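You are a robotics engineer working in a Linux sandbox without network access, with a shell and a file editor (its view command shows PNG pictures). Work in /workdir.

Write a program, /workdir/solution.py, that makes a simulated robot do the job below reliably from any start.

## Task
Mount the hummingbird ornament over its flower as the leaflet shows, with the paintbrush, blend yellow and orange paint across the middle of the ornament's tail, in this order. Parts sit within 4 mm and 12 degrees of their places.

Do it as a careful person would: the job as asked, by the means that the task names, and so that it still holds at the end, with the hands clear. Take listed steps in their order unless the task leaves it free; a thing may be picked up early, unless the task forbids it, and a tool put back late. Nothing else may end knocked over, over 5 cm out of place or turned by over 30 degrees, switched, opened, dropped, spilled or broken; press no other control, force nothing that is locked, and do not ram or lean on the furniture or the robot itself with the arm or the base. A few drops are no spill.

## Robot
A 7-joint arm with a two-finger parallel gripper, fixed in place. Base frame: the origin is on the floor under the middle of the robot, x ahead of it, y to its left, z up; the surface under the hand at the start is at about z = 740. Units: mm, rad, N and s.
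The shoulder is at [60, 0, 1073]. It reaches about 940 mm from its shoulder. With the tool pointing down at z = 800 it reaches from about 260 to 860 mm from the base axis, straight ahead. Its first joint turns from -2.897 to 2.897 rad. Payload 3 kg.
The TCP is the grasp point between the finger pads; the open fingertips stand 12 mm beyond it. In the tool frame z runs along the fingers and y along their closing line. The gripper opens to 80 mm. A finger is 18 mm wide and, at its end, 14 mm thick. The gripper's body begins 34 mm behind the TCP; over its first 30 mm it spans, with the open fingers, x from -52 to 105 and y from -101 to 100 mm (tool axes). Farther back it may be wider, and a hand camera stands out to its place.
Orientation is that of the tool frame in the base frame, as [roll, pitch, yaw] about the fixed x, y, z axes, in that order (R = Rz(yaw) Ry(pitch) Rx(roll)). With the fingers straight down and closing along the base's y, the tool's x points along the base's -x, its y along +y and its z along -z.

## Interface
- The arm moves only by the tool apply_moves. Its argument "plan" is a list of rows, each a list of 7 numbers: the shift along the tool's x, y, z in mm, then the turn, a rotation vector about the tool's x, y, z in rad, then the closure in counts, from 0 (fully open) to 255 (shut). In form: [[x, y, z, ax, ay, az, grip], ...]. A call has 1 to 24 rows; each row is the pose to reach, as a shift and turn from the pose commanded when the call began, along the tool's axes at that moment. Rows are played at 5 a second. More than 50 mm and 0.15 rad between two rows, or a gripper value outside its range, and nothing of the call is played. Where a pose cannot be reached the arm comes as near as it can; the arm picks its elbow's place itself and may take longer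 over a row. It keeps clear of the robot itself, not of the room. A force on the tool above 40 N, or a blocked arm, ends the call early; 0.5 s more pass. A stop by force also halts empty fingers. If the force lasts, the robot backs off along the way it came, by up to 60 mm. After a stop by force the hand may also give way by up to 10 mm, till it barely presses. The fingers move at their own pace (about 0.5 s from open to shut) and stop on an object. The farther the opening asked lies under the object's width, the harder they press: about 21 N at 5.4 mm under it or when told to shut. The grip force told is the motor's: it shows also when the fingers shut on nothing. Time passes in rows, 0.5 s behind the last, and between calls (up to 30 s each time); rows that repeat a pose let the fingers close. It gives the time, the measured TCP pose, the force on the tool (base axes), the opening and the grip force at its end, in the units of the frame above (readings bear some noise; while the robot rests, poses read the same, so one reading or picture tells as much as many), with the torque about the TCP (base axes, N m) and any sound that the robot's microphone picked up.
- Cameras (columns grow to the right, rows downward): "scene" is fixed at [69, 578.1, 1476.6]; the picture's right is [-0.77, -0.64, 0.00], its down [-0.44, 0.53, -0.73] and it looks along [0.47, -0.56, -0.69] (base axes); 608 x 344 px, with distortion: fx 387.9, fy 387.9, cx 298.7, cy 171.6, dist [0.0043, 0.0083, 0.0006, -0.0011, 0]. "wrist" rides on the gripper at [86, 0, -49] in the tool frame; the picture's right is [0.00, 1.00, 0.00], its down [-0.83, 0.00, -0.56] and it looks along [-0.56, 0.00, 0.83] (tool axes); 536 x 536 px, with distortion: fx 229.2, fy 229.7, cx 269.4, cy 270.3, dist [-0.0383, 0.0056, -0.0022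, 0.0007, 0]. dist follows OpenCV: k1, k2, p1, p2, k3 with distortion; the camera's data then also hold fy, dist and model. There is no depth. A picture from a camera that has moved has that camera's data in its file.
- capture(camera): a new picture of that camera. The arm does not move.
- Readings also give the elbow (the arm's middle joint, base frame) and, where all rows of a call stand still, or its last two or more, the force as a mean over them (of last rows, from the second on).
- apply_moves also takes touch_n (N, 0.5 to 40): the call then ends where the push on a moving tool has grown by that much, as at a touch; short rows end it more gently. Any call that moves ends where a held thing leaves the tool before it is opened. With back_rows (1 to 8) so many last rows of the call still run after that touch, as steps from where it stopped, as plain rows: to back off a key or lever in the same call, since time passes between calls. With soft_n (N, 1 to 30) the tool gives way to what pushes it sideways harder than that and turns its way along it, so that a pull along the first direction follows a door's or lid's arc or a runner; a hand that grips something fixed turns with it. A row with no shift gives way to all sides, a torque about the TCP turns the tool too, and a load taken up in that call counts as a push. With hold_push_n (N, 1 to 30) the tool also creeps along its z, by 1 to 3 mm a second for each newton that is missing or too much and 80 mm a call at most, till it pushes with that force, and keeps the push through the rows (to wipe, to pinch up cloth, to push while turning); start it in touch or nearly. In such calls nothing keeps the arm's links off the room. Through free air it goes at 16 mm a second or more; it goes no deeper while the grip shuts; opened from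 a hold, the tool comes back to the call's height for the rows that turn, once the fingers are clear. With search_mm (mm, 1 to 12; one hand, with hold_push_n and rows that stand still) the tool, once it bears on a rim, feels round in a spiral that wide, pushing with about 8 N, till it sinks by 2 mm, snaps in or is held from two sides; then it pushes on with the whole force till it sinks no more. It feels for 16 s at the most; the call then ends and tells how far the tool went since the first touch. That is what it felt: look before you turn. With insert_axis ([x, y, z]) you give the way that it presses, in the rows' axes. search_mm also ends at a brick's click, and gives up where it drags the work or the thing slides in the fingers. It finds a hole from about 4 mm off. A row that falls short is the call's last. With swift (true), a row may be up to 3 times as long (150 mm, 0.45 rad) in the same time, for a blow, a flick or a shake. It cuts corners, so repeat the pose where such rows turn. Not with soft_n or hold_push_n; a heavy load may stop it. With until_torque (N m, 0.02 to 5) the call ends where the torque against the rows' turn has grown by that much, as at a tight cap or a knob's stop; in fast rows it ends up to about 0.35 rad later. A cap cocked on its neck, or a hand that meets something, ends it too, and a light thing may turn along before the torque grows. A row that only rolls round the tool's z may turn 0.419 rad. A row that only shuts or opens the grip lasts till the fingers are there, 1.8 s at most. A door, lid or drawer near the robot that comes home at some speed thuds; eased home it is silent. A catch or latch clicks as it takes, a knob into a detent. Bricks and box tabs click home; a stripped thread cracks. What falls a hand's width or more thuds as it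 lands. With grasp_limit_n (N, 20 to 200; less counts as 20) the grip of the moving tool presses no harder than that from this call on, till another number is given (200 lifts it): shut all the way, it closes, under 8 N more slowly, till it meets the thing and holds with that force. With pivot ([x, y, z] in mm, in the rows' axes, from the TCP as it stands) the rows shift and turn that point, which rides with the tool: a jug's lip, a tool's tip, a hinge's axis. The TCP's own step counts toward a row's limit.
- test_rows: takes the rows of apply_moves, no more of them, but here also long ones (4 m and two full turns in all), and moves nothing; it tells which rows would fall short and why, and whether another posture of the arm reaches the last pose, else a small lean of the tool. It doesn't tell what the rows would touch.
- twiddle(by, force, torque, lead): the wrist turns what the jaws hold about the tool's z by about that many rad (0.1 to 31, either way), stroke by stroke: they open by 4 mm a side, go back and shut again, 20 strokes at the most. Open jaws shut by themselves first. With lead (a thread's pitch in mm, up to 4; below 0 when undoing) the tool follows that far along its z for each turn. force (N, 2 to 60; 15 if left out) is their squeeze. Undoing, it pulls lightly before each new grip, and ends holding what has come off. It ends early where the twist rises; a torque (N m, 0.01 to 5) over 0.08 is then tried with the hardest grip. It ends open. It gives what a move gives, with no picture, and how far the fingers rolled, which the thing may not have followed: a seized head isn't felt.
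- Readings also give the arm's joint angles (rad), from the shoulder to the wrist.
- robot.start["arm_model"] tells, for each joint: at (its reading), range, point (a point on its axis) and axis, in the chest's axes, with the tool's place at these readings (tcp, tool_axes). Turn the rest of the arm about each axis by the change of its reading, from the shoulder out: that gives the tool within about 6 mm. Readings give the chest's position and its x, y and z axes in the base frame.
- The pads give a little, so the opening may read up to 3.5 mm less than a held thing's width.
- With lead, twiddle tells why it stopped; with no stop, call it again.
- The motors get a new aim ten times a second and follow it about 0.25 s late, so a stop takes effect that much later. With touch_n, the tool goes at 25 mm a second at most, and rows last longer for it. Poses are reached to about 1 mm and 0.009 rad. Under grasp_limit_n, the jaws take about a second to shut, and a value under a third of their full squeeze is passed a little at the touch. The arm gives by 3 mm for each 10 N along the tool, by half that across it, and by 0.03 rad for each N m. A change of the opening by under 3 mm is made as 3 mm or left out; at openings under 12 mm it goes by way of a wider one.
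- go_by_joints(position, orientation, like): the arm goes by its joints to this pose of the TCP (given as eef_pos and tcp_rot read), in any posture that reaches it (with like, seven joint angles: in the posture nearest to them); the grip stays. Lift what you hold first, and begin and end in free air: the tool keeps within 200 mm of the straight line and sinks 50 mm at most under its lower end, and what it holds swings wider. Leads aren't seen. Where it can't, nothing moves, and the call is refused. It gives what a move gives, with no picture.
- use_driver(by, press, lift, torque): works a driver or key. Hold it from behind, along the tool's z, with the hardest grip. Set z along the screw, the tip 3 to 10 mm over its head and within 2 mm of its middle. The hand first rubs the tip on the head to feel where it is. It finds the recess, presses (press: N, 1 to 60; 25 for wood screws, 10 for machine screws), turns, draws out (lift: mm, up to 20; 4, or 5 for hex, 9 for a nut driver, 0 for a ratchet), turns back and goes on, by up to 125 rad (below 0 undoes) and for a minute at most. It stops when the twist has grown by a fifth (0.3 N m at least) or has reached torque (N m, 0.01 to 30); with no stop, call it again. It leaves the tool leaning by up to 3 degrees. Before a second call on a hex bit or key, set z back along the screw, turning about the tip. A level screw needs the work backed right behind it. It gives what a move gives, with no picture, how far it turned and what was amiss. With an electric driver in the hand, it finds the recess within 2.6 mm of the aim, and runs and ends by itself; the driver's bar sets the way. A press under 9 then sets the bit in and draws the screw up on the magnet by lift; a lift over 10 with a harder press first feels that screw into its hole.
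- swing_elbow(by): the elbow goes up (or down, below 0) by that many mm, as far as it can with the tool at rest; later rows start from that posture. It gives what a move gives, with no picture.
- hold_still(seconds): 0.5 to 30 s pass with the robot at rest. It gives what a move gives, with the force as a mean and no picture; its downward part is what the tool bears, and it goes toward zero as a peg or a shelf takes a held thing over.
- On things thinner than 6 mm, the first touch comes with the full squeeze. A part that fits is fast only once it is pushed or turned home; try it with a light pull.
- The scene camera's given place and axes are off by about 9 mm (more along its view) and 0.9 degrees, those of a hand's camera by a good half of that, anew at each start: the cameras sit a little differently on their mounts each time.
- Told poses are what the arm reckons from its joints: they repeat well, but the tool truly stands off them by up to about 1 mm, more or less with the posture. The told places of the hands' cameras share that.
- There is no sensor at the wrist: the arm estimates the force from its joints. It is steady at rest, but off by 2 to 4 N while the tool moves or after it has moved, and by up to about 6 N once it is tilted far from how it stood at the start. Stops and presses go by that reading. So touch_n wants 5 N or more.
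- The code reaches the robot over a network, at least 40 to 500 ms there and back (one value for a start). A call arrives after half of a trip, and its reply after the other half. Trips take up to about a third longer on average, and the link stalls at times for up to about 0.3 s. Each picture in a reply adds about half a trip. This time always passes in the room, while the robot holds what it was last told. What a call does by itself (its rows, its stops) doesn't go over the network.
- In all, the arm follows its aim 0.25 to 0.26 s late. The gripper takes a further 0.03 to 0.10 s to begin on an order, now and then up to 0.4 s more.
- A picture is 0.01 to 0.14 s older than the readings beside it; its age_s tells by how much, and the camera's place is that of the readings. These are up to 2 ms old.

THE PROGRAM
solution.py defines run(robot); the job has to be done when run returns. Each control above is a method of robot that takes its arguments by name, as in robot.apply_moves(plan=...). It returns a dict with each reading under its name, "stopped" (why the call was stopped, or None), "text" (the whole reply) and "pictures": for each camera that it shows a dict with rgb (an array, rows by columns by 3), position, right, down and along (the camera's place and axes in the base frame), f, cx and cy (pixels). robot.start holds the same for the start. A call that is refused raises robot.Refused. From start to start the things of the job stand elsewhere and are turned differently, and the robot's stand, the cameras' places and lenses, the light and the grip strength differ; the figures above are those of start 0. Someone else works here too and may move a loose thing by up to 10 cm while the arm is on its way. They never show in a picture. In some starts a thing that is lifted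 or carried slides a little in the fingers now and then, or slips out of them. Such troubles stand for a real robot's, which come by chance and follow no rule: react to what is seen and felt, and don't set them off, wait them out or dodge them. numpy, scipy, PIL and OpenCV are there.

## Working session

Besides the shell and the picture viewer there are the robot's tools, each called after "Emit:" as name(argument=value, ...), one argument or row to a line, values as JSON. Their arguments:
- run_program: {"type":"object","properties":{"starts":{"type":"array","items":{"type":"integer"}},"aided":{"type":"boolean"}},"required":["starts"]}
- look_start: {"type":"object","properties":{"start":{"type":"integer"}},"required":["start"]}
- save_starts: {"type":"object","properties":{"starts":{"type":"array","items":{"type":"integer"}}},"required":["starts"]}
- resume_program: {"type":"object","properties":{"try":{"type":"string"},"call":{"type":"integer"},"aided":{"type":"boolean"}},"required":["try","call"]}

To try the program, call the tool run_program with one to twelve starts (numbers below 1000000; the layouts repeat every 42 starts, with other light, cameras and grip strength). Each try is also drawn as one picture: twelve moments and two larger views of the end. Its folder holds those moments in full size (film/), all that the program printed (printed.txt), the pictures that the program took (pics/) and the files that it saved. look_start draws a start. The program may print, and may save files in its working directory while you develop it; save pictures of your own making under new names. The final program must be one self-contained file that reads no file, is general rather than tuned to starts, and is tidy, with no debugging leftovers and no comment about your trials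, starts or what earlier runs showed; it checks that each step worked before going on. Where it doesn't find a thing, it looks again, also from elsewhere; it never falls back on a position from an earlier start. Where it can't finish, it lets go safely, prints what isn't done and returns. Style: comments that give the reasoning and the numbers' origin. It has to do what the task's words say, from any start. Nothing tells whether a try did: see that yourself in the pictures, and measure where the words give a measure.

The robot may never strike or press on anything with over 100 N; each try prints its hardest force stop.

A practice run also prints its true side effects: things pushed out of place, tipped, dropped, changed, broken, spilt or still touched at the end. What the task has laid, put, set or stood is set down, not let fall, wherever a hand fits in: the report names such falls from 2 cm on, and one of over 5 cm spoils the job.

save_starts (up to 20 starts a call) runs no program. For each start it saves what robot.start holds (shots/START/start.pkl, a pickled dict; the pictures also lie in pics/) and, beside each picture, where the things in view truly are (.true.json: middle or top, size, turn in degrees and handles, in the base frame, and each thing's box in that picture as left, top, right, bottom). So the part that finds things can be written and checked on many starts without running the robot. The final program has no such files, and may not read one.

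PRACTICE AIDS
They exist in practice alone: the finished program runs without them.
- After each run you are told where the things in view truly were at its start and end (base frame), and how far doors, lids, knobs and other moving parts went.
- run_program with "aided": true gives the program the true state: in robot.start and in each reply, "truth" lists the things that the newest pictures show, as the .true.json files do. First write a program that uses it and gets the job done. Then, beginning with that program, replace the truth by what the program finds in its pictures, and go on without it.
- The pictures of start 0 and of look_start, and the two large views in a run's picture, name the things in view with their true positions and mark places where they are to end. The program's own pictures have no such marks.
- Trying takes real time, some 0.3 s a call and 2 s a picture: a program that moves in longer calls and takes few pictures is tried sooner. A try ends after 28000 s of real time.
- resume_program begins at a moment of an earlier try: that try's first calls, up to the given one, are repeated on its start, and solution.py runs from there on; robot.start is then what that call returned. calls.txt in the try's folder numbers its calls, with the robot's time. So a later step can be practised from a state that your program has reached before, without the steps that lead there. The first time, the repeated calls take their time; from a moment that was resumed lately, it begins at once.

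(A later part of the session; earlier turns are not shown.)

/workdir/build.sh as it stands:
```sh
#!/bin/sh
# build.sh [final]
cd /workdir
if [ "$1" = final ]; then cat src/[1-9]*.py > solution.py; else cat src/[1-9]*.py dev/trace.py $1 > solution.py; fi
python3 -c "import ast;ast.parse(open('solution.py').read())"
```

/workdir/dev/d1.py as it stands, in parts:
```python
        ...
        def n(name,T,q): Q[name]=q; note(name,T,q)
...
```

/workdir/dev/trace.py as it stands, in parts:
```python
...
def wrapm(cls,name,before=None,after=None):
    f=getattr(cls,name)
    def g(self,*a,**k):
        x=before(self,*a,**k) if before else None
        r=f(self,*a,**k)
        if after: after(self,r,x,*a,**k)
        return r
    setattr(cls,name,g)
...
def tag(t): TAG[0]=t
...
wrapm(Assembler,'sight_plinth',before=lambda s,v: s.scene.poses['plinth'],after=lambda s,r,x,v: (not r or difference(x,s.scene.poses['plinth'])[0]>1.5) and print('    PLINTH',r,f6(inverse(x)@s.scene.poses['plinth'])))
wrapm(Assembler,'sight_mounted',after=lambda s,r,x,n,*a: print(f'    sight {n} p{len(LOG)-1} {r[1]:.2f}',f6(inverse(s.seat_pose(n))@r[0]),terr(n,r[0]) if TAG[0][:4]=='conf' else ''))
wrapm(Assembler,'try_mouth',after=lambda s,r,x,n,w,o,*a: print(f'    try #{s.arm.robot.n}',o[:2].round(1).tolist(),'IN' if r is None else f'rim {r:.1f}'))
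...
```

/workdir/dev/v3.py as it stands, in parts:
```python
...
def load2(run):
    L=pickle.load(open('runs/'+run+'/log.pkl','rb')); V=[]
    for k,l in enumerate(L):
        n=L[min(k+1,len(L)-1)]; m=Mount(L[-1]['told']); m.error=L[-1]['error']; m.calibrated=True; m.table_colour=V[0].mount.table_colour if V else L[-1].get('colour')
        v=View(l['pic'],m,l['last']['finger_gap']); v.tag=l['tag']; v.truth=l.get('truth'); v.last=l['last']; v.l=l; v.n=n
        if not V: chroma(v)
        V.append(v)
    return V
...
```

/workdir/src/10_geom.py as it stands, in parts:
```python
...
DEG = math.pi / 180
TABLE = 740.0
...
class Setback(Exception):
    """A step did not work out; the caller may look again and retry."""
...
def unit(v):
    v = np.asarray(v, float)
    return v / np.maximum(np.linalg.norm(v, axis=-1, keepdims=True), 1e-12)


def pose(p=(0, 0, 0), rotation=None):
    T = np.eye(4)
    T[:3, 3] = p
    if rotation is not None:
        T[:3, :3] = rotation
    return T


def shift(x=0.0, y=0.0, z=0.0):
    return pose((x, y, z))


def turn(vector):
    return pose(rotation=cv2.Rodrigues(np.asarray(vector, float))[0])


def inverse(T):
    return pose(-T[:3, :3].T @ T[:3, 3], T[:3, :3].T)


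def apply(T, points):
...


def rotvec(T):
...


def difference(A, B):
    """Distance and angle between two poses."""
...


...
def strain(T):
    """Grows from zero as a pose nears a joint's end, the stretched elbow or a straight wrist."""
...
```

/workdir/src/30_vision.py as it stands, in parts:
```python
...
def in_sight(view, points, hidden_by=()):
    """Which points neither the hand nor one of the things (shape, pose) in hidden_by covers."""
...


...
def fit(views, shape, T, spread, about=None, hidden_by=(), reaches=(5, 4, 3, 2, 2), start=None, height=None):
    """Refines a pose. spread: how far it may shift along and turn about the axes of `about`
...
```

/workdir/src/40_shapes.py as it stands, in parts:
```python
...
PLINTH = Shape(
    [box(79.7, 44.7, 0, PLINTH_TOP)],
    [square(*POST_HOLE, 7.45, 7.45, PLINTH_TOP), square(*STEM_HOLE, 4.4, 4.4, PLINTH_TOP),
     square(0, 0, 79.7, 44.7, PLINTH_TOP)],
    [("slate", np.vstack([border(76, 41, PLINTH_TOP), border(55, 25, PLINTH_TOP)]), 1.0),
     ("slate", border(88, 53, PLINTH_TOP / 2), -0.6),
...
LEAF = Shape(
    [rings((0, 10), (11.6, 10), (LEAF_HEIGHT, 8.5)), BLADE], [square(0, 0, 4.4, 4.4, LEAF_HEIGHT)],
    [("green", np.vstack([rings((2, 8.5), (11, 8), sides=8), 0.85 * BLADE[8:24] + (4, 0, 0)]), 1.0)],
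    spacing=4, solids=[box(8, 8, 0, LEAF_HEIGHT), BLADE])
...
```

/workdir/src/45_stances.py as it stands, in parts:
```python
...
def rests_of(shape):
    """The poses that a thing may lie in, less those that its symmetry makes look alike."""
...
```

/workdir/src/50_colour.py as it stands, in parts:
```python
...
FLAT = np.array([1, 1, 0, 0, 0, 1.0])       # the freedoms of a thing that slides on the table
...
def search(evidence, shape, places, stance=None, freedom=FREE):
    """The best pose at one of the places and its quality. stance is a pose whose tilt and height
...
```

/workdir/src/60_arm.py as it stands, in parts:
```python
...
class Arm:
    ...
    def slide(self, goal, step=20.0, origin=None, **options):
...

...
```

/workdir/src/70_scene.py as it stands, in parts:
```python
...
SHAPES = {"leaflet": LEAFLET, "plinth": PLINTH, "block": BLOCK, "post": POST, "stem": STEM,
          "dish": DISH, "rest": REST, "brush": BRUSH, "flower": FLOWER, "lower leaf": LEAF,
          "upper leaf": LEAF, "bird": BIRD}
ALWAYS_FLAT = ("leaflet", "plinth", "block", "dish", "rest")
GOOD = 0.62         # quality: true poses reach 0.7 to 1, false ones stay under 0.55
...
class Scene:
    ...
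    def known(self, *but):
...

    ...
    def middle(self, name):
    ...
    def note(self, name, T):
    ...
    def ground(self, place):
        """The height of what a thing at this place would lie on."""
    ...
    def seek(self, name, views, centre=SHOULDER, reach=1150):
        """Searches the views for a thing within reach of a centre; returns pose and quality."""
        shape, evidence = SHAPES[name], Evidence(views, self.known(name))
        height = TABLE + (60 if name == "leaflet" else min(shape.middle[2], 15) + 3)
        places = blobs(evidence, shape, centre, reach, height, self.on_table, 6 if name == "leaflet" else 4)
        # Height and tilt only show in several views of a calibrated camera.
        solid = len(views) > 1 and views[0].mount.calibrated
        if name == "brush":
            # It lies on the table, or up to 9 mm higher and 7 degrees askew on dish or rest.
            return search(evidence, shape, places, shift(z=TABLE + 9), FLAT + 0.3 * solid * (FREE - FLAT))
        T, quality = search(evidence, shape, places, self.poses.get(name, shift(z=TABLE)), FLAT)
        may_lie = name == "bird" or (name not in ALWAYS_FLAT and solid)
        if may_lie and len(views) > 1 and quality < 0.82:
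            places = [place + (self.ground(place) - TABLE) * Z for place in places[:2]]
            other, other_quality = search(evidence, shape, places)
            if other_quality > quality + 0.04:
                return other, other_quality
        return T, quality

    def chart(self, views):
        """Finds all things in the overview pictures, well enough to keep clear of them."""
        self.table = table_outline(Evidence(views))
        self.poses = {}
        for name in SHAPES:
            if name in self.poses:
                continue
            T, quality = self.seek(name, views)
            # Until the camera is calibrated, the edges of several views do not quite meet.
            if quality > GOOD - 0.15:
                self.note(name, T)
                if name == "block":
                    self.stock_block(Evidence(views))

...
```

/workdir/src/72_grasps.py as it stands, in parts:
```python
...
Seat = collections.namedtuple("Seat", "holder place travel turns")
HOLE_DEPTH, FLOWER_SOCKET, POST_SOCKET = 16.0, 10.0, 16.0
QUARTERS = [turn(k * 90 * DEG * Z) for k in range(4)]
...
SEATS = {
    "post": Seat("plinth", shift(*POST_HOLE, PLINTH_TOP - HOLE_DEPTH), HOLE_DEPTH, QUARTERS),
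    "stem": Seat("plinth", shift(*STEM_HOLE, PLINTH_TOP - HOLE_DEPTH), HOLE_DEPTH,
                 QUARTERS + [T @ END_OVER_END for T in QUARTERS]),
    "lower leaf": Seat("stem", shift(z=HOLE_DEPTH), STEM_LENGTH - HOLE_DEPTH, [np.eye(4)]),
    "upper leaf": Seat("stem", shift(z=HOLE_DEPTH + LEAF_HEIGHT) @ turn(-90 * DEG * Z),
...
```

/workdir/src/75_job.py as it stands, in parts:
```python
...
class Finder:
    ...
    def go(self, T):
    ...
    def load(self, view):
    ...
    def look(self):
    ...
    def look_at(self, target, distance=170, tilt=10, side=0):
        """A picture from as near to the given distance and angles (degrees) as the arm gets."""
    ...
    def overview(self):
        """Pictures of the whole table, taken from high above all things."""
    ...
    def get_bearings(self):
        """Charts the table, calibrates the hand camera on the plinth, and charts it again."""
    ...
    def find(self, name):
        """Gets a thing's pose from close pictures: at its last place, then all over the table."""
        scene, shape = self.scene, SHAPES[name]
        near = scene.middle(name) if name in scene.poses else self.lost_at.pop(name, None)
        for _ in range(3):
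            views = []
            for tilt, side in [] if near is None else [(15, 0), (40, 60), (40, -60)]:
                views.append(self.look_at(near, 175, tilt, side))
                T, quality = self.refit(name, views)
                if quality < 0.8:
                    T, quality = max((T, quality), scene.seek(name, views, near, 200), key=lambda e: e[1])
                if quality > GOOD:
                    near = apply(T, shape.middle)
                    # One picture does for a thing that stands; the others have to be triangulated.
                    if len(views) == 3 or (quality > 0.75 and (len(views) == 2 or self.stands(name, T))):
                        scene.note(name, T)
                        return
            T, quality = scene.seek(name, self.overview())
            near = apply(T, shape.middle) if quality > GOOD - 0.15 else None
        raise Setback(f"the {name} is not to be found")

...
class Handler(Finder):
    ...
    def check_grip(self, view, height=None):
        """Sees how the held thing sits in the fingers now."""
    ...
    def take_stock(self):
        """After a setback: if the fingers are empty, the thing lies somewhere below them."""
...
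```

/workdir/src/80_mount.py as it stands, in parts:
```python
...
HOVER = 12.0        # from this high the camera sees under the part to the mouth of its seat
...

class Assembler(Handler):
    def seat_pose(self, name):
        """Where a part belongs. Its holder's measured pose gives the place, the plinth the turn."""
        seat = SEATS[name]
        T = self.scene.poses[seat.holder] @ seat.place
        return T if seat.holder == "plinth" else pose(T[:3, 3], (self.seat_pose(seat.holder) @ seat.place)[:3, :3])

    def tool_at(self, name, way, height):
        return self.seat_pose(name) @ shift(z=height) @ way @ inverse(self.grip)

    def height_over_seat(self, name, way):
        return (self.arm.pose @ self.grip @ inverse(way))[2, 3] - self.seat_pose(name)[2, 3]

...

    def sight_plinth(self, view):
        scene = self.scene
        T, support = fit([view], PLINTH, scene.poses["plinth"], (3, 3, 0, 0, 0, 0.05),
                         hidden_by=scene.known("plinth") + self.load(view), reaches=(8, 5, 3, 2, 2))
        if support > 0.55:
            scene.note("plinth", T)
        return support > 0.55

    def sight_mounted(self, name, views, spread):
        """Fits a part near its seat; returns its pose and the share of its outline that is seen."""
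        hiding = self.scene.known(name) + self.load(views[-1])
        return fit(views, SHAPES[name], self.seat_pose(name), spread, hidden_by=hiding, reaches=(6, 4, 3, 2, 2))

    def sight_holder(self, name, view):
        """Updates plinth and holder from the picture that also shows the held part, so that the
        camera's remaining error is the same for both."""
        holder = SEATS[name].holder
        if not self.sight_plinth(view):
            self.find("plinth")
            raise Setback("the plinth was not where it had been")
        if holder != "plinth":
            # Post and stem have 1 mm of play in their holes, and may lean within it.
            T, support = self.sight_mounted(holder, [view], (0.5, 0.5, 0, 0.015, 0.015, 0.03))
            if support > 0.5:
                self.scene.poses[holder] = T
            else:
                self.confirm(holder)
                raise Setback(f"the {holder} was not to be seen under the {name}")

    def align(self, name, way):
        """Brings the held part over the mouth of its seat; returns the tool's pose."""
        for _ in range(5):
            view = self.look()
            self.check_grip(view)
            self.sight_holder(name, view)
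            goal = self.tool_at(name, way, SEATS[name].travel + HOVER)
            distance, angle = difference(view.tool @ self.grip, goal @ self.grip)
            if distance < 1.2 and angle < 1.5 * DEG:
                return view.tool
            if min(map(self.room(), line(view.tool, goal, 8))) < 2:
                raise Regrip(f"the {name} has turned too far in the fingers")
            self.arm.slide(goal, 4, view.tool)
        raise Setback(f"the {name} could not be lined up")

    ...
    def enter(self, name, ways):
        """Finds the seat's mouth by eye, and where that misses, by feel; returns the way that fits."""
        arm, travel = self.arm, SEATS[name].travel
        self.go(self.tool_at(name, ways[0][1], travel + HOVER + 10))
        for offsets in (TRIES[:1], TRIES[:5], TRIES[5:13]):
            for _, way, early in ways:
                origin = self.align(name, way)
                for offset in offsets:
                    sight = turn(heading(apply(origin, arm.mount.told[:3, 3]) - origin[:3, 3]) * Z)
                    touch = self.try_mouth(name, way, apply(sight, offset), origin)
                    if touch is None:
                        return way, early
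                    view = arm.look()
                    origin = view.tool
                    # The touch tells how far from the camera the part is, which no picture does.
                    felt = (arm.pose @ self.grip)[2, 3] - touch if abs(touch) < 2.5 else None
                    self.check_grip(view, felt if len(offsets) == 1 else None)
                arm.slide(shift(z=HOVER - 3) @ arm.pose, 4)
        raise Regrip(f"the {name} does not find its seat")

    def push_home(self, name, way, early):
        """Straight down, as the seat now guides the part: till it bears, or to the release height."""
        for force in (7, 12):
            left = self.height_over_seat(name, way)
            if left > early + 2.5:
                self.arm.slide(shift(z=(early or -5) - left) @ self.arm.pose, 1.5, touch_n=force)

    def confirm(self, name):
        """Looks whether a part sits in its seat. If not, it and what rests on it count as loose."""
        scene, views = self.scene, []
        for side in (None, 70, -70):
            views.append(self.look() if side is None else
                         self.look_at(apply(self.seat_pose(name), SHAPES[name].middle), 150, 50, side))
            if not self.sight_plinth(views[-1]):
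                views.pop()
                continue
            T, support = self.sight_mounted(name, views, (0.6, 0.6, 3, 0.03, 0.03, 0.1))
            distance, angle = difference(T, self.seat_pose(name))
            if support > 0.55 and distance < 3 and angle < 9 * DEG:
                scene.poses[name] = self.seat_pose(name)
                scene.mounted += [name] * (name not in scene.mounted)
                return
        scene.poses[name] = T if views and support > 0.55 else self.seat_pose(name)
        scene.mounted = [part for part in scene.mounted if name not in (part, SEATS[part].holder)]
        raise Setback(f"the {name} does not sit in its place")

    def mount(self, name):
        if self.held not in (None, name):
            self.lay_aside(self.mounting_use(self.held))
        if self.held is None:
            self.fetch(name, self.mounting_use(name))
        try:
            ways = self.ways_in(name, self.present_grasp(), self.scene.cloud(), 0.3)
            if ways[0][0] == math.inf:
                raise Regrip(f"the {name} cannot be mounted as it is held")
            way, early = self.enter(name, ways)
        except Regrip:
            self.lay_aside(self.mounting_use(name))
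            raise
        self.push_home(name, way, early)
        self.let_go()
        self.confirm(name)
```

```bash
cd /workdir && python3 - <<'E'
def sub(f,a,b):
    s=open(f).read(); assert s.count(a)==1,(f,a,s.count(a)); open(f,'w').write(s.replace(a,b))
def between(f,a,b,new):
    s=open(f).read(); i=s.index(a); j=s.index(b,i) if b else len(s); open(f,'w').write(s[:i]+new+s[j:])
between('src/70_scene.py','        T, quality = search(evidence, shape, places, self.poses.get','    def chart','''        found = [search(evidence, shape, places, self.poses.get(name, shift(z=TABLE)), FLAT)]
        places = [place + (self.ground(place) - TABLE) * Z for place in places[:2]]
        if solid and name not in ALWAYS_FLAT:
            found += [search(evidence, shape, [place], shift(z=place[2] - height) @ rest, FLAT)
                      for place in places for rest in rests_of(shape)]
        T, quality = max(found, key=lambda option: option[1])
        # The bird rests on whichever tips meet the table, and a fallen part may lean on something.
        if (name == "bird" and len(views) > 1) or (solid and name not in ALWAYS_FLAT and quality < 0.82):
            other, other_quality = search(evidence, shape, places)
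            if other_quality > quality + 0.04:
                return other, other_quality
        return T, quality

''')
between('src/75_job.py','                if quality < 0.8:\n','            T, quality = scene.seek(name, self.overview())','''                # A leaf on its back looks much like one the right way up, so both are tried.
                if quality < 0.8 or shape is LEAF:
                    T, quality = max((T, quality), scene.seek(name, views, near, 200), key=lambda e: e[1])
                if quality > GOOD:
                    near = apply(T, shape.middle)
                    # Height and tilt have to be triangulated.
                    if len(views) == 3 or (quality > 0.8 and (len(views) == 2 or name in ALWAYS_FLAT)):
                        scene.note(name, T)
                        return
''')
between('src/80_mount.py','    def seat_pose','    def height_over_seat','''    def seat_pose(self, name, height=0.0):
        """Where a part belongs, or so much farther up its holder. The holder's measured pose
        gives the place, the plinth the turn."""
        seat = SEATS[name]
        T = self.scene.poses[seat.holder] @ shift(z=height) @ seat.place
        return T if seat.holder == "plinth" else pose(T[:3, 3], (self.seat_pose(seat.holder) @ seat.place)[:3, :3])

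    def tool_at(self, name, way, height):
        return self.seat_pose(name, height) @ way @ inverse(self.grip)

''')
between('src/80_mount.py','    def sight_plinth','    def sight_mounted','''    def sight_plinth(self, view):
        """Follows the plinth over a few mm. Its top and foot edges are easily taken for each
        other, so the fit is begun from several places."""
        scene = self.scene
        before, hiding = scene.poses["plinth"], scene.known("plinth") + self.load(view)
        fits = [fit([view], PLINTH, before, (2, 2, 0, 0, 0, 0.03), before, hiding, (4, 3, 2, 2), (x, y, 0, 0, 0, 0))
                for x, y in [(0, 0), (4, 0), (-4, 0), (0, 4), (0, -4)]]
        T, support = max(fits, key=lambda option: option[1] - 0.02 * difference(option[0], before)[0])
        if support > 0.55:
            scene.note("plinth", T)
        return support > 0.55

''')
between('src/80_mount.py','    def sight_holder','    def align','''    def sight_holder(self, name, view):
        """Updates plinth and holder from the picture that also shows the held part, so that the
        camera's remaining error is the same for both. False if the holder is not seen."""
        holder = SEATS[name].holder
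        if not self.sight_plinth(view):
            self.find("plinth")
            raise Setback("the plinth was not where it had been")
        if holder == "plinth":
            return True
        T, support = self.sight_mounted(holder, [view], LEANING)
        if support > 0.5:
            self.scene.poses[holder] = T
        return support > 0.5

    def approach(self, name, way):
        """Stops high up and to one side, where the held part cannot hide its holder."""
        high, room = self.tool_at(name, way, SEATS[name].travel + 45), self.room()
        aside = unit(np.cross(Z, apply(high, self.arm.mount.told[:3, 3]) - high[:3, 3]))
        self.go(max((pose(side * aside) @ high for side in (35, -35)), key=lambda T: min(room(T), 30) - strain(T)))
        view = self.look()
        self.check_grip(view)
        if not self.sight_holder(name, view):
            self.confirm(SEATS[name].holder)
        self.go(self.tool_at(name, way, SEATS[name].travel + HOVER + 5))

''')
sub('src/80_mount.py','''        self.go(self.tool_at(name, ways[0][1], travel + HOVER + 10))
''','''        self.approach(name, ways[0][1])
''')
between('src/80_mount.py','    def push_home','    def confirm','''    def push_home(self, name, way, early):
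        """Down along the holder, which now guides the part: till it bears, or to the release height."""
        for force in (7, 12):
            left = self.height_over_seat(name, way)
            if left > early + 2.5:
                down = self.seat_pose(name, early or -4)[:3, 3] - self.seat_pose(name, left)[:3, 3]
                self.arm.slide(pose(down) @ self.arm.pose, 1.5, touch_n=force)

''')
between('src/80_mount.py','    def confirm','    def mount(','''    def confirm(self, name):
        """Looks whether a part sits in its seat. If not, it and what rests on it count as loose."""
        scene, views, T, support = self.scene, [], None, 0.0
        for side in (None, 70, -70, 0):
            view = (self.look() if side is None else
                    self.look_at(apply(self.seat_pose(name), SHAPES[name].middle), 150, 50, side))
            if not self.sight_plinth(view):
                continue
            views.append(view)
            T, support = self.sight_mounted(name, views, (1, 1, 3, 0.05, 0.05, 0.1))
            distance, angle = difference(T, self.seat_pose(name))
            # The task's 4 mm and 12 degrees, less what one picture, or several, may be off.
            if support > 0.55 and distance < 2.5 + 0.3 * len(views) and angle < (8 + 0.7 * len(views)) * DEG:
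                scene.poses[name] = self.seat_pose(name)
                scene.mounted += [name] * (name not in scene.mounted)
                return
        scene.poses[name] = T if support > 0.55 else self.seat_pose(name)
        scene.mounted = [part for part in scene.mounted if name not in (part, SEATS[part].holder)]
        raise Setback(f"the {name} does not sit in its place")

''')
sub('src/80_mount.py','''

class Assembler''','''# Post and stem have 1 mm of play in holes 16 mm deep, so they may lean by 3.5 degrees.
LEANING = (0.5, 0.5, 0, 0.03, 0.03, 0.05)


class Assembler''')
sub('src/72_grasps.py','16.0, 10.0, 16.0','16.0, 12.0, 17.5')
E
cat > dev/s4.py <<'E'
__name__='x'
exec(open('/workdir/dev/v3.py').read())
for run in ['014_start0','014_start5']:
    V=load2(run); ref=V[16].l['poses']['plinth']
    for k,v in enumerate(V):
        if not re.match('insert|confirm',v.tag): continue
        j=Assembler.__new__(Assembler); j.scene=Scene((0,0,2000)); j.scene.poses=dict(v.l['poses']); j.scene.mounted=list(v.l['mounted']); j.scene.note('plinth',ref)
        j.held,j.grip=v.l['held'],v.n['grip']
        ok=j.sight_plinth(v); d=inverse(ref)@j.scene.poses['plinth']; s=''
        if 'stem' in j.scene.mounted and j.held!='bird' and j.held:
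            T,q=j.sight_mounted('stem',[v],LEANING); s=f"stem {q:.2f} top {apply(inverse(j.seat_pose('stem'))@T,(0,0,68))[:2]}"
        print(run[-1],k,v.tag[:12],ok,d[:2,3].round(1),round(rotvec(d)[2]/DEG,1),s,end=' || ' if k%2 else '\n')
E
python3 dev/s4.py
```

```text
0 16 insert post True [-0.1 -0.5] -0.1 
0 17 insert post True [-0.2 -0.6] -0.1  || 0 18 confirm post True [-0.2 -0.4] -0.1 
0 22 insert stem True [-1.9  0.1] -0.1 
0 23 insert stem True [-2.1  0.2] -0.2  || 0 24 insert stem True [-0.9  0.1] -0.1 
0 25 insert stem True [-2.1  0. ] -0.2  || 0 26 insert stem True [-0.9  0.2] -0.2 
0 27 confirm stem True [-2.1  0.1] -0.1  || 0 31 insert lower True [-0.   0.2] -0.1 stem 0.83 top [1.39 0.64] || 0 36 insert lower True [-1.7 -0.2] 0.0 stem 0.00 top [0. 0.]
0 37 confirm stem True [-0.5 -0.2] 0.1 stem 0.00 top [0. 0.] || 0 38 confirm stem True [-2.   0.2] -0.1 stem 0.00 top [0. 0.]
0 39 confirm stem True [-0.3  0.2] -0.0 stem 0.00 top [0. 0.] || 0 44 insert stem True [-0.   0.5] -0.1 
0 45 insert stem True [0.2 0.2] -0.1  || 0 46 confirm stem True [0.2 0.4] 0.0 
0 53 insert lower True [-1.8 -0.2] 0.1 stem 0.00 top [0. 0.] || 0 54 confirm stem True [-1.7 -0.1] 0.0 stem 0.00 top [0. 0.]
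0 55 confirm stem True [-1.7  0.2] 0.0 stem 0.00 top [0. 0.] || 0 56 confirm stem True [0.  0.3] -0.1 stem 0.00 top [0. 0.]
0 61 insert stem True [-0.   0.7] 0.0  || 0 62 insert stem True [0.4 0.5] 0.0 
0 63 confirm stem True [-0.1  0.6] 0.1  || 0 68 insert lower True [-1.6  0.4] -0.0 stem 0.88 top [-0.06  0.08]
0 69 insert lower True [-1.9  0.3] 0.1 stem 0.83 top [ 0.13 -0.57] || 0 70 confirm lowe True [-2.1  0.3] 0.1 
0 74 insert upper True [-1.6  0.2] 0.1 stem 0.79 top [-3.75  1.27]
0 75 insert upper True [-1.6  0.2] 0.2 stem 0.98 top [3.08 1.28] || 0 76 insert upper True [-1.7 -0.1] 0.3 stem 0.97 top [2.86 1.14]
0 77 insert upper True [-1.4  0.6] -0.3 stem 0.97 top [0.1  0.88] || 0 78 insert upper True [-1.6  0.2] 0.2 stem 0.96 top [2.79 1.35]
0 79 insert upper True [-1.7 -0.1] 0.2 stem 1.00 top [2.93 1.29] || 0 80 insert upper True [-1.4  0.4] -0.0 stem 1.00 top [0.09 0.87]
0 81 insert upper True [-1.6  0.2] 0.1 stem 1.00 top [0.26 0.3 ] || 0 82 confirm uppe True [-1.   0.3] 0.1 
0 86 insert flowe True [-1.4  0.2] 0.0 stem 0.94 top [ 2.23 -0.63]
0 87 insert flowe True [-1.5  0.3] 0.1 stem 0.91 top [ 1.7 -0.9] || 0 88 confirm flow True [-1.4  0.1] 0.1 
0 93 insert bird True [-0.5  1. ] 0.4  || 0 94 insert bird True [-0.2  1.2] 0.4 
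0 95 insert bird True [-0.5  0.9] 0.4  || 0 96 insert bird True [-0.3  0.8] 0.5 
0 97 insert bird True [-0.2  0.7] 0.2  || 0 98 insert bird True [-0.6  0.9] 0.5 
0 99 confirm bird True [-0.6  0.9] 0.7  || 0 100 confirm bird True [-0.6  0.7] 0.3 
5 16 insert post True [-0.4  0.4] 0.0 
5 17 insert post True [-0.4  0.4] 0.1  || 5 18 confirm post True [-0.5  0.5] 0.0 
5 22 insert stem True [0.3 0.3] 0.1 
5 23 insert stem True [0.2 0.4] 0.0  || 5 24 insert stem True [ 0.1 -0.1] 0.1 
5 25 insert stem True [-0.   0.3] 0.1  || 5 26 insert stem True [0.3 0.4] 0.0 
5 27 confirm stem True [0.1 0.2] 0.0  || 5 31 insert lower True [-0.4  0. ] 0.0 stem 0.83 top [0.81 0.75] || 5 32 insert lower True [-0.   0.1] -0.0 stem 0.78 top [0.39 0.46]
5 33 confirm lowe True [-0.2 -0. ] 0.1  || 5 37 insert upper True [ 0.  -0.1] 0.1 stem 0.91 top [ 0.23 -0.03] || 5 38 insert upper True [ 0.1 -0.1] -0.0 stem 0.82 top [0.21 0.14]
5 39 confirm uppe True [-0.1  0.1] 0.2  || 5 43 insert flowe True [-0.2  0. ] 0.1 stem 0.53 top [0.31 0.46] || 5 44 insert flowe True [-0.3 -0. ] 0.0 stem 0.00 top [-0.29  0.73]
5 45 confirm stem True [-0.3  0. ] 0.0 stem 0.00 top [-0.37  0.69] || 5 46 confirm stem True [-1.7  0. ] -0.1 stem 0.99 top [ 0.19 -2.61]
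5 47 insert flowe True [-0.  -0.1] 0.1 stem 0.81 top [ 0.21 -1.96] || 5 48 insert flowe True [-0.1  0.1] -0.0 stem 0.00 top [-0.64  0.51]
5 49 confirm stem True [-0.1  0.1] 0.0 stem 0.00 top [-0.51  0.38] || 5 50 confirm stem True [-1.9 -0.1] -0.2 stem 0.99 top [-0.11 -2.62]
5 51 insert flowe True [-0.1  0. ] 0.1 stem 0.00 top [0.09 0.9 ] || 5 52 confirm stem True [-0.1  0.1] 0.1 stem 0.81 top [ 0.16 -2.08]
5 53 insert flowe True [-0.3 -0. ] 0.1 stem 0.77 top [ 0.27 -2.  ] || 5 54 insert flowe True [-0.3 -0.1] 0.0 stem 0.00 top [1.02 0.39]
5 55 confirm stem True [-0.4 -0.2] 0.1 stem 0.00 top [1.06 0.32] || 5 56 confirm stem True [-1.8  0. ] -0.1 stem 0.99 top [-0.22 -2.59]
5 57 insert flowe True [-0.2  0.3] 0.1 stem 0.57 top [0.34 0.69] || 5 58 insert flowe True [-0.2  0.1] 0.1 stem 0.00 top [0.18 0.57]
5 59 confirm stem True [-0.2  0. ] 0.1 stem 0.00 top [0.17 0.74] || 5 60 confirm stem True [-2.1  0.2] -0.1 stem 1.00 top [ 0.14 -2.71]
5 61 insert flowe True [-0. -0.] 0.0 stem 0.67 top [0.24 0.85] || 5 62 insert flowe True [0.1 0. ] 0.1 stem 0.00 top [-0.18  0.45]
5 63 confirm stem True [ 0. -0.] 0.0 stem 0.00 top [0.46 0.28] || 5 64 confirm stem True [-2.1 -0.2] -0.1 stem 0.99 top [ 0.26 -2.55]
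5 65 insert flowe True [-0.2  0.1] 0.1 stem 0.67 top [0.32 0.13] || 5 66 insert flowe True [-0.   0.2] 0.0 stem 0.00 top [0. 0.]
5 67 confirm stem True [0.  0.1] 0.0 stem 0.00 top [0. 0.] || 5 68 confirm stem True [-2.1 -0.2] -0.0 stem 0.99 top [ 0.3  -2.56]
5 69 insert flowe True [-0.2  0.2] 0.0 stem 0.00 top [0. 0.] || 5 70 confirm stem True [-0.2  0.1] -0.0 stem 0.00 top [0. 0.]
5 71 confirm stem True [-2.  -0.1] -0.0 stem 1.00 top [ 0.17 -2.68] || 5 72 insert flowe True [-0.1 -0.1] -0.0 stem 0.70 top [ 0.36 -2.51]
5 73 insert flowe True [0.1 0.2] 0.1 stem 0.93 top [ 0.83 -2.21] || 5 74 confirm stem True [0.1 0.2] 0.1 stem 1.00 top [ 0.8 -2.1]
5 75 insert flowe True [-0.2 -0. ] 0.0 stem 0.67 top [ 0.49 -2.44] || 5 76 insert flowe True [-0.1  0.2] 0.0 stem 1.00 top [ 0.04 -2.47]
5 77 insert flowe True [-0.3  0.2] 0.0 stem 0.00 top [0. 0.] || 5 78 insert flowe True [0.1 0.4] 0.0 stem 0.00 top [ 1.71 -0.84]
5 79 insert flowe True [-0.5  0.6] 0.2 stem 0.86 top [ 0.86 -0.24] || 5 80 insert flowe True [-0.2  0.7] 0.2 stem 0.81 top [ 0.73 -0.25]
5 81 confirm flow True [-0.5  0.5] 0.2  || 5 82 confirm flow True [-0.4  0. ] 0.1 
```

```bash
cd /workdir && python3 - <<'E'
def sub(f,a,b):
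    s=open(f).read(); assert s.count(a)==1,(f,a,s.count(a)); open(f,'w').write(s.replace(a,b))
def between(f,a,b,new):
    s=open(f).read(); i=s.index(a); j=s.index(b,i) if b else len(s); open(f,'w').write(s[:i]+new+s[j:])
between('src/80_mount.py','    def sight_plinth','    def approach','''    def sight(self, name, views, T, spread, starts):
        """Fits a thing near a pose; returns its pose and the share of its outline that is seen.

        Parallel edges are easily taken for each other, so the fit is begun from several sides:
        from the pose itself, and from each of the starts (changes of it) both ways."""
        hiding = self.scene.known(name) + self.load(views[-1])
        fits = [fit(views, SHAPES[name], T, spread, T, hiding, (4, 3, 2, 2), start)
                for start in [np.zeros(6), *starts, *np.negative(starts)]]
        return max([(fits[0][0], fits[0][1] + 0.04)] + fits[1:], key=lambda option: option[1])

    def sight_plinth(self, view):
        T, support = self.sight("plinth", [view], self.scene.poses["plinth"], (2, 2, 0, 0, 0, 0.03), 4 * np.eye(6)[:2])
        if support > 0.6:
            self.scene.note("plinth", T)
        return support > 0.6

    def sight_holder(self, name, view):
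        """Updates plinth and holder from the picture that also shows the held part, so that the
        camera's remaining error is the same for both. False if the holder's top is not seen."""
        scene, holder = self.scene, SEATS[name].holder
        if not self.sight_plinth(view):
            self.find("plinth")
            raise Setback("the plinth was not where it had been")
        if holder == "plinth":
            return True
        # Post and stem have 1 mm of play in holes 16 mm deep, so they may lean by 3.5 degrees.
        T, support = self.sight(holder, [view], self.seat_pose(holder), (0.5, 0.5, 0, 0.03, 0.03, 0.05),
                                0.04 * np.eye(6)[3:5])
        if support < 0.6 or not in_sight(view, apply(T, SHAPES[holder].marks[-1]), self.load(view)).all():
            return False
        scene.poses[holder] = T
        return True

''')
sub('src/80_mount.py','''# Post and stem have 1 mm of play in holes 16 mm deep, so they may lean by 3.5 degrees.
LEANING = (0.5, 0.5, 0, 0.03, 0.03, 0.05)
''','')
sub('src/80_mount.py','''            T, support = self.sight_mounted(name, views, (1, 1, 3, 0.05, 0.05, 0.1))
''','''            T, support = self.sight(name, views, self.seat_pose(name), (1, 1, 3, 0.05, 0.05, 0.1), 2 * np.eye(6)[:3])
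''')
sub('src/80_mount.py','support > 0.55 and distance','support > 0.6 and distance')
sub('src/80_mount.py','T if support > 0.55 else','T if support > 0.6 else')
sub('dev/trace.py','''wrapm(Assembler,'sight_mounted',after=lambda s,r,x,n,*a: print(''','''wrapm(Assembler,'sight',after=lambda s,r,x,n,*a: n!='plinth' and print(''')
E
cat > dev/s4.py <<'E'
__name__='x'
exec(open('/workdir/dev/v3.py').read())
for run in ['014_start0','014_start5']:
    V=load2(run); ref=V[16].l['poses']['plinth']
    for k,v in enumerate(V):
        if not re.match('insert|confirm',v.tag): continue
        j=Assembler.__new__(Assembler); j.scene=Scene((0,0,2000)); j.scene.poses=dict(v.l['poses']); j.scene.mounted=list(v.l['mounted']); j.scene.note('plinth',ref)
        j.held,j.grip=v.l['held'],v.n['grip']
        if j.held in ('lower leaf','upper leaf','flower','bird'):
            h=SEATS[j.held].holder; ok=j.sight_holder(j.held,v)
            if ok: print(run[-1],k,h,apply(inverse(j.seat_pose(h))@j.scene.poses[h],SHAPES[h].marks[-1].mean(0))[:2].round(1),end=' | ')
    print()
E
python3 dev/s4.py
```

```text
0 31 stem [1.4 0.6] | 0 74 stem [3.1 1.1] | 0 86 stem [ 2.2 -0.6] | 0 93 post [ 0.1 -0.2] | 
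5 46 stem [ 0.2 -2.6] | 5 50 stem [-0.2 -2.6] | 5 56 stem [-0.2 -2.6] | 5 60 stem [ 0.1 -2.7] | 5 64 stem [ 0.3 -2.6] | 5 68 stem [ 0.3 -2.6] | 5 71 stem [ 0.2 -2.7] | 
```

```bash
cd /workdir && python3 - <<'E'
def between(f,a,b,new):
    s=open(f).read(); i=s.index(a); j=s.index(b,i) if b else len(s); open(f,'w').write(s[:i]+new+s[j:])
between('src/80_mount.py','        # Post and stem have 1 mm','    def approach','''        whole = in_sight(view, apply(scene.poses[holder], SHAPES[holder].marks[-1]), self.load(view)).all()
        if whole:
            # Post and stem have 1 mm of play in holes 16 mm deep, so they may lean by 3.5 degrees.
            T, support = self.sight(holder, [view], self.seat_pose(holder), (0.5, 0.5, 0, 0.03, 0.03, 0.05),
                                    0.04 * np.eye(6)[3:5])
        else:
            T, support = self.sight(holder, [view], scene.poses[holder], (0.3, 0.3, 0, 0.008, 0.008, 0.02), [])
        if support > 0.6:
            scene.poses[holder] = T
        return whole and support > 0.6

''')
E
cat > src/90_run.py <<'E'


def run(robot):
    job = Assembler(robot)
    job.get_bearings()
    for _ in range(24):
        missing = [name for name in SEATS if name not in job.scene.mounted]
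        if not missing:
            break
        try:
            job.mount(missing[0])
        except Setback as why:
            print("SETBACK", why)
            job.take_stock()
    job.look_at(job.scene.middle("plinth") + 60 * Z, 200, 50)
E
python3 dev/s4.py && ./build.sh
```

```text
0 31 stem [1.4 0.6] | 0 74 stem [3.1 1.1] | 0 86 stem [ 2.2 -0.6] | 
5 46 stem [ 0.2 -2.6] | 5 50 stem [-0.2 -2.6] | 5 56 stem [-0.2 -2.6] | 5 60 stem [ 0.1 -2.7] | 5 64 stem [ 0.3 -2.6] | 5 68 stem [ 0.3 -2.6] | 5 71 stem [ 0.2 -2.7] | 
```

Emit:
run_program(
  starts=[2,31,17,24],
  aided=true,
)

```text
start 2: the program crashed; ended at 73 s after 32 calls; force stops 0; side effects: none; picture: runs/015_start2/film.png
truly, at the start (base frame, mm): slate plinth middle [519.0, 230.0, 750.0], turned 19.0 degrees; oak post middle [640.0, 395.0, 789.0], turned -90.0 degrees; flower stem middle [640.0, 345.0, 778.0], turned -90.0 degrees; clay leaf middle [545.0, 355.0, 746.0], turned -73.0 degrees; clay leaf middle [463.0, 393.0, 746.0], turned -136.0 degrees; clay flower middle [676.0, 252.0, 755.0], turned -122.0 degrees; hummingbird ornament middle [779.0, 468.0, 758.0], turned 154.0 degrees; paintbrush middle [502.0, -34.0, 753.0], turned 93.0 degrees; brush rest middle [570.0, -130.0, 750.0], turned 0.0 degrees; paint dish middle [510.0, 17.0, 745.0], turned -30.0 degrees
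truly, at the end (base frame, mm): slate plinth middle [519.0, 230.0, 750.0], turned 19.0 degrees; oak post middle [640.0, 395.0, 789.0], turned -90.0 degrees; flower stem middle [640.0, 345.0, 778.0], turned -90.0 degrees; clay leaf middle [545.0, 355.0, 746.0], turned -73.0 degrees; clay leaf middle [463.0, 393.0, 746.0], turned -136.0 degrees; clay flower middle [676.0, 252.0, 755.0], turned -122.0 degrees; hummingbird ornament middle [779.0, 468.0, 758.0], turned 154.0 degrees; paintbrush middle [502.0, -34.0, 753.0], turned 93.0 degrees; drying block middle [640.0, 420.0, 749.0], turned -90.0 degrees; leaflet middle [848.0, 154.0, 873.0], turned -94.0 degrees; paint dish middle [510.0, 17.0, 745.0], turned -30.0 degrees
  overview p 0
bearings 14 cam [0.52, -2.2, -9.64] [0.0, 0.1, 0.1] missing []
found post p15 [640.0, 396.0, 789.0] tilt 0 truth d[0.4, 1.4, 0.0] yaw-90.0 tilt0 z[744.0, 834.0]
pictures 16 real 120 robot 72.8
Traceback (most recent call last):
  File "solution.py", line 1958, in run
    try: _run(Spy(robot))
         ~~~~^^^^^^^^^^^^
  File "solution.py", line 1897, in run
    job.mount(missing[0])
    ~~~~~~~~~^^^^^^^^^^^^
  File "solution.py", line 1875, in mount
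    self.fetch(name, self.mounting_use(name))
    ~~~~~~~~~~^^^^^^^^^^^^^^^^^^^^^^^^^^^^^^^
  File "solution.py", line 1527, in fetch
    if grasp.cost < MOVING_ONLY and cost < best and (total := cost + use(grasp)) < best:
                                                                     ~~~^^^^^^^
  File "solution.py", line 1741, in use
    costs[key] = self.ways_in(name, grasp, points)[0][0]
                 ~~~~~~~~~~~~^^^^^^^^^^^^^^^^^^^^^
  File "solution.py", line 1726, in ways_in
    ways.append(min(((pose_cost(shift(z=early) @ T, grasp, points, margin) + 0.05 * early, way, early)
                ~~~^^^^^^^^^^^^^^^^^^^^^^^^^^^^^^^^^^^^^^^^^^^^^^^^^^^^^^^^^^^^^^^^^^^^^^^^^^^^^^^^^^^
  File "solution.py", line 1726, in <genexpr>
    ways.append(min(((pose_cost(shift(z=early) @ T, grasp, points, margin) + 0.05 * early, way, early)
                      ~~~~~~~~~^^^^^^^^^^^^^^^^^^^^^^^^^^^^^^^^^^^^^^^^^^^
  File "solution.py", line 1368, in pose_cost
    return worst + 0.5 * math.acos(-T[2, 2]) ** 2 + 0.06 * max(0.0, 7 - least)
                         ~~~~~~~~~^^^^^^^^^^
ValueError: math domain error

start 31: the program crashed; ended at 630 s after 278 calls; force stops 0; side effects: none; picture: runs/015_start31/film.png
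truly, at the start (base frame, mm): slate plinth middle [598.0, 162.0, 750.0], turned 14.0 degrees; oak post middle [760.0, 217.0, 789.0], turned -89.0 degrees; flower stem middle [761.0, 167.0, 778.0], turned -89.0 degrees; clay leaf middle [546.0, -17.0, 746.0], turned 167.0 degrees; clay leaf middle [783.0, 51.0, 746.0], turned 44.0 degrees; clay flower middle [854.0, 367.0, 755.0], turned -28.0 degrees; hummingbird ornament middle [753.0, 350.0, 773.0], turned 1.0 degrees; paintbrush middle [568.0, -146.0, 745.0], turned -116.0 degrees; paint dish middle [795.0, -103.0, 745.0], turned 32.0 degrees; brush rest middle [720.0, -280.0, 750.0], turned 0.0 degrees
truly, at the end (base frame, mm): slate plinth middle [598.0, 162.0, 750.0], turned 14.0 degrees; oak post middle [563.0, 159.0, 789.0], turned -76.0 degrees; clay flower middle [475.0, 294.0, 755.0], turned -65.0 degrees; hummingbird ornament middle [577.0, 374.0, 760.0], turned -164.0 degrees; paintbrush middle [568.0, -146.0, 745.0], turned -116.0 degrees; drying block middle [760.0, 233.0, 749.0], turned -88.0 degrees
8] yaw160.0 tilt67 z[760.0, 812.0] 
    #240 18 {'touch_n': 5.5} -> z756.5 gap21.6 F[0.5, 0.3, 0.3] stopped in row 18: the force on the tool changed by as much as was ask
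SETBACK the flower cannot be held as it has to be
found flower p82 [500.0, 274.0, 754.0] tilt 67 truth d[-1.0, 0.7, 0.4] yaw158.0 tilt67 z[728.0, 780.0]
  take flower #248 at [-4.2, 4.2, 7.0] z [0.7, -0.7, -0.17] y [0.71, 0.71, 0.0]
    #254 1 {'grasp_limit_n': 25.0} -> z756.4 gap21.7 F[1.1, 0.1, 1.1] 
  PUT DOWN flower #255 [513.18, 269.8, 750.03] [75.0, -49.4, -132.8]
    grip p85 q0.97 [0.2, -0.5] -0.5 truth d[-2.5, 1.8, 0.9] yaw159.0 tilt68 z[760.0, 812.0] 
    #258 18 {'touch_n': 5.5} -> z756.2 gap21.7 F[-0.5, -0.3, 1.0] stopped in row 18: the force on the tool changed by as much as was ask
found flower p87 [501.0, 274.0, 756.0] tilt 67 truth d[-0.9, 1.2, 1.9] yaw158.0 tilt67 z[728.0, 780.0]
  take flower #265 at [-4.2, 4.2, 7.0] z [0.7, -0.7, -0.17] y [0.71, 0.71, 0.0]
    #271 1 {'grasp_limit_n': 25.0} -> z758.3 gap17.6 F[1.2, -1.5, 3.2] 
    #272 10 {} -> z798.1 gap0.0 F[-0.3, 0.8, 1.7] stopped in row 10: the held thing left the tool; the commanded pose is
SETBACK the flower did not come up
pictures 92 real 940 robot 629.8
Traceback (most recent call last):
  File "solution.py", line 1958, in run
    try: _run(Spy(robot))
         ~~~~^^^^^^^^^^^^
  File "solution.py", line 1897, in run
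    job.mount(missing[0])
    ~~~~~~~~~^^^^^^^^^^^^
  File "solution.py", line 1875, in mount
    self.fetch(name, self.mounting_use(name))
    ~~~~~~~~~~^^^^^^^^^^^^^^^^^^^^^^^^^^^^^^^
  File "solution.py", line 1523, in fetch
    self.find(name)
    ~~~~~~~~~^^^^^^
  File "solution.py", line 1929, in g
    if after: after(self,r,x,*a,**k)
              ~~~~~^^^^^^^^^^^^^^^^^
  File "solution.py", line 1941, in <lambda>
    wrapm(Finder,'find',before=lambda s,n,*a: tag('find '+n),after=lambda s,r,x,n,*a: print(f'found {n} p{len(LOG)-1}',s.scene.middle(n).round(0).tolist(),f'tilt {math.acos(min(1,s.scene.poses[n][2,2]))/DEG:.0f}',terr(n,s.scene.poses[n])))
                                                                                                                                                                   ~~~~~~~~~^^^^^^^^^^^^^^^^^^^^^^^^^^^^^^
ValueError: math domain error

start 17: the program crashed; ended at 212 s after 99 calls; force stops 0; side effects: none; picture: runs/015_start17/film.png
truly, at the start (base frame, mm): slate plinth middle [428.0, -47.0, 750.0], turned 148.0 degrees; oak post middle [626.0, 156.0, 789.0], turned -94.0 degrees; flower stem middle [622.0, 106.0, 778.0], turned -94.0 degrees; clay leaf middle [465.0, 106.0, 746.0], turned 23.0 degrees; clay leaf middle [602.0, 15.0, 746.0], turned -53.0 degrees; clay flower middle [844.0, 327.0, 755.0], turned -5.0 degrees; hummingbird ornament middle [619.0, 282.0, 773.0], turned -99.0 degrees; paintbrush middle [763.0, -316.0, 745.0], turned -128.0 degrees; drying block middle [628.0, 181.0, 749.0], turned -94.0 degrees
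truly, at the end (base frame, mm): slate plinth middle [428.0, -47.0, 750.0], turned 148.0 degrees; oak post middle [455.0, -70.0, 789.0], turned -122.0 degrees; flower stem middle [406.0, -23.0, 778.0], turned -32.0 degrees; clay leaf middle [389.0, -12.0, 766.0], turned 148.0 degrees; clay leaf middle [602.0, 15.0, 746.0], turned -53.0 degrees; clay flower middle [844.0, 327.0, 755.0], turned -5.0 degrees; hummingbird ornament middle [619.0, 282.0, 773.0], turned -99.0 degrees; paintbrush middle [763.0, -316.0, 745.0], turned -128.0 degrees; drying block middle [627.0, 181.0, 749.0], turned -94.0 degrees; paint dish middle [593.0, -220.0, 745.0], turned -4.0 degrees; leaflet middle [839.0, 39.0, 873.0], turned -91.0 degrees; brush rest middle [620.0, -330.0, 750.0], turned 0.0 degrees
] 
    grip p27 q1.00 [-0.3, 0.2] 0.1 truth d[-0.5, 0.4, -1.5] yaw-32.0 tilt0 z[773.0, 841.0] 
    try #68 [0.0, 0.0] IN
    home at -1.0 F2.5
    sight stem p28 1.00 [-0.12, -0.17, 1.54] [0.3, 0.2, -0.6] truth d[-0.9, 0.2, 1.5] yaw-32.0 tilt0 z[744.0, 812.0]
found lower leaf p30 [464.0, 106.0, 746.0] tilt 0 truth d[-1.4, -0.3, 0.5] yaw23.0 tilt0 z[740.0, 753.0]
  take lower leaf #76 at [0.0, -5.5, 18.5] z [0.0, 0.5, -0.87] y [1.0, 0.0, 0.0]
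    #80 13 {'touch_n': 8} -> z758.8 gap27.8 F[-0.6, -0.4, 5.9] stopped in row 13: the force on the tool changed by as much as was ask
    #82 1 {'grasp_limit_n': 25.0} -> z759.0 gap15.7 F[-0.1, 0.5, 1.6] 
  insert lower leaf #83 [(0.3, 3)]
    grip p33 q0.93 [0.0, 0.5] -0.2 truth d[0.1, 0.2, -0.9] yaw147.0 tilt0 z[857.0, 870.0] 
    sight stem p33 1.01 [0.1, -0.04, 0.0] [0.1, 0.4, 0.4] 
    grip p34 q0.93 [-0.0, -0.0] 0.1 truth d[0.1, -0.2, -0.0] yaw148.0 tilt0 z[829.0, 842.0] 
    sight stem p34 0.95 [0.0, -0.06, 0.0] [0.1, 0.2, 0.5] 
    grip p35 q0.93 [0.0, 0.0] -0.1 truth d[0.5, 0.1, -0.6] yaw148.0 tilt0 z[824.0, 838.0] 
    sight stem p35 0.99 [-0.01, -0.07, 0.0] [0.2, 0.1, 0.5] 
    try #90 [0.0, 0.0] IN
    home at 3.0 F1.9
    sight lower leaf p36 0.91 [-0.6, -0.94, 0.27] [-1.1, -1.3, 0.3] truth d[0.1, -0.0, 1.2] yaw148.0 tilt0 z[760.0, 773.0]
found upper leaf p38 [601.0, 17.0, 746.0] tilt 0 truth d[-1.1, 1.5, 0.5] yaw-53.0 tilt0 z[740.0, 753.0]
pictures 39 real 332 robot 211.6
Traceback (most recent call last):
  File "solution.py", line 1958, in run
    try: _run(Spy(robot))
         ~~~~^^^^^^^^^^^^
  File "solution.py", line 1897, in run
    job.mount(missing[0])
    ~~~~~~~~~^^^^^^^^^^^^
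  File "solution.py", line 1875, in mount
    self.fetch(name, self.mounting_use(name))
    ~~~~~~~~~~^^^^^^^^^^^^^^^^^^^^^^^^^^^^^^^
  File "solution.py", line 1524, in fetch
    options = self.grasp_options(name)
  File "solution.py", line 1540, in grasp_options
    options = [(grasp.cost + pose_cost(T @ entry(grasp), grasp, points), grasp)
                             ~~~~~~~~~^^^^^^^^^^^^^^^^^^^^^^^^^^^^^^^^^
  File "solution.py", line 1368, in pose_cost
    return worst + 0.5 * math.acos(-T[2, 2]) ** 2 + 0.06 * max(0.0, 7 - least)
                         ~~~~~~~~~^^^^^^^^^^
ValueError: math domain error

start 24: the program ran to its end; ended at 669 s after 327 calls; force stops 0; side effects: none; picture: runs/015_start24/film.png
truly, at the start (base frame, mm): slate plinth middle [409.0, 685.0, 750.0], turned 90.0 degrees; oak post middle [236.0, 735.0, 789.0], turned 11.0 degrees; flower stem middle [286.0, 744.0, 778.0], turned 11.0 degrees; clay leaf middle [151.0, 558.0, 746.0], turned -89.0 degrees; clay leaf middle [276.0, 519.0, 746.0], turned -11.0 degrees; clay flower middle [367.0, 513.0, 755.0], turned -161.0 degrees; hummingbird ornament middle [126.0, 760.0, 763.0], turned -160.0 degrees; paintbrush middle [607.0, 523.0, 751.0], turned 107.0 degrees; drying block middle [212.0, 731.0, 749.0], turned 11.0 degrees
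truly, at the end (base frame, mm): slate plinth middle [409.0, 685.0, 750.0], turned 90.0 degrees; oak post middle [0.0, 600.0, 747.0], turned 0.0 degrees; flower stem middle [286.0, 745.0, 778.0], turned 11.0 degrees; clay leaf middle [151.0, 558.0, 746.0], turned -89.0 degrees; clay leaf middle [276.0, 519.0, 746.0], turned -11.0 degrees; clay flower middle [367.0, 513.0, 755.0], turned -161.0 degrees; hummingbird ornament middle [126.0, 760.0, 763.0], turned -160.0 degrees; paintbrush middle [607.0, 523.0, 751.0], turned 107.0 degrees; drying block middle [212.0, 731.0, 749.0], turned 11.0 degrees; paint dish middle [612.0, 559.0, 745.0], turned 123.0 degrees; leaflet middle [487.0, 958.0, 873.0], turned 5.0 degrees; brush rest middle [780.0, 670.0, 750.0], turned 90.0 degrees
 the post
found post p77 [-0.0, 600.0, 747.0] tilt 90 truth d[-0.2, 0.3, -0.1] yaw0.0 tilt90 z[740.0, 754.0]
  take post #226 at [7.0, 0.0, 62.0] z [-1.0, 0.0, -0.0] y [0.0, 1.0, 0.0]
    #234 1 {'grasp_limit_n': 25.0} -> z753.1 gap13.4 F[-0.5, 0.1, 0.4] 
  PUT DOWN post #235 [-0.0, 555.0, 746.85] [-69.3, -69.3, -69.3]
    grip p80 q0.78 [-0.2, -0.3] 0.5 truth d[-0.2, 0.3, 0.2] yaw0.0 tilt90 z[770.0, 784.0] 
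found post p82 [-1.0, 601.0, 747.0] tilt 90 truth d[-0.7, 0.9, -0.0] yaw0.0 tilt90 z[740.0, 754.0]
SETBACK the hand cannot get at the post
found post p84 [-1.0, 601.0, 747.0] tilt 90 truth d[-0.6, 0.7, 0.1] yaw0.0 tilt90 z[740.0, 754.0]
  take post #251 at [7.0, 0.0, 62.0] z [-1.0, 0.0, -0.0] y [0.0, 1.0, 0.0]
    #258 1 {'grasp_limit_n': 25.0} -> z754.1 gap13.4 F[0.3, -1.4, 0.1] 
  PUT DOWN post #259 [-0.0, 555.0, 746.85] [-69.3, -69.3, -69.3]
    grip p87 q0.70 [-0.9, -1.0] 1.6 truth d[0.1, 0.2, 0.5] yaw0.0 tilt90 z[770.0, 785.0] 
found post p89 [-1.0, 601.0, 747.0] tilt 90 truth d[-1.0, 1.2, -0.2] yaw0.0 tilt90 z[740.0, 754.0]
SETBACK the hand cannot get at the post
found post p91 [-1.0, 601.0, 747.0] tilt 90 truth d[-1.1, 1.2, -0.2] yaw0.0 tilt90 z[740.0, 754.0]
SETBACK the hand cannot get at the post
found post p93 [-1.0, 601.0, 747.0] tilt 90 truth d[-1.2, 1.2, 0.0] yaw0.0 tilt90 z[740.0, 754.0]
SETBACK the hand cannot get at the post
found post p95 [-1.0, 601.0, 747.0] tilt 90 truth d[-0.9, 1.3, 0.1] yaw0.0 tilt90 z[740.0, 754.0]
SETBACK the hand cannot get at the post
found post p97 [-1.0, 601.0, 747.0] tilt 90 truth d[-1.4, 1.2, -0.4] yaw0.0 tilt90 z[740.0, 754.0]
SETBACK the hand cannot get at the post
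found post p99 [-1.0, 601.0, 747.0] tilt 90 truth d[-1.3, 1.4, -0.1] yaw0.0 tilt90 z[740.0, 754.0]
SETBACK the hand cannot get at the post
found post p101 [-1.0, 601.0, 747.0] tilt 90 truth d[-1.2, 1.2, -0.1] yaw0.0 tilt90 z[740.0, 754.0]
SETBACK the hand cannot get at the post
found post p103 [-1.0, 601.0, 747.0] tilt 90 truth d[-0.9, 1.0, 0.3] yaw0.0 tilt90 z[740.0, 754.0]
  take post #305 at [7.0, 0.0, 62.0] z [-1.0, 0.0, -0.0] y [0.0, 1.0, 0.0]
    #312 1 {'grasp_limit_n': 25.0} -> z753.8 gap13.4 F[0.8, -0.1, -1.1] 
  PUT DOWN post #313 [-0.0, 555.0, 746.85] [-69.3, -69.3, -69.3]
    grip p106 q0.78 [-0.8, -0.2] 0.8 truth d[0.2, 0.1, -0.2] yaw0.0 tilt90 z[770.0, 784.0] 
found post p108 [-1.0, 601.0, 747.0] tilt 90 truth d[-0.9, 0.7, 0.1] yaw0.0 tilt90 z[740.0, 754.0]
SETBACK the hand cannot get at the post
pictures 110 real 916 robot 669.2
```

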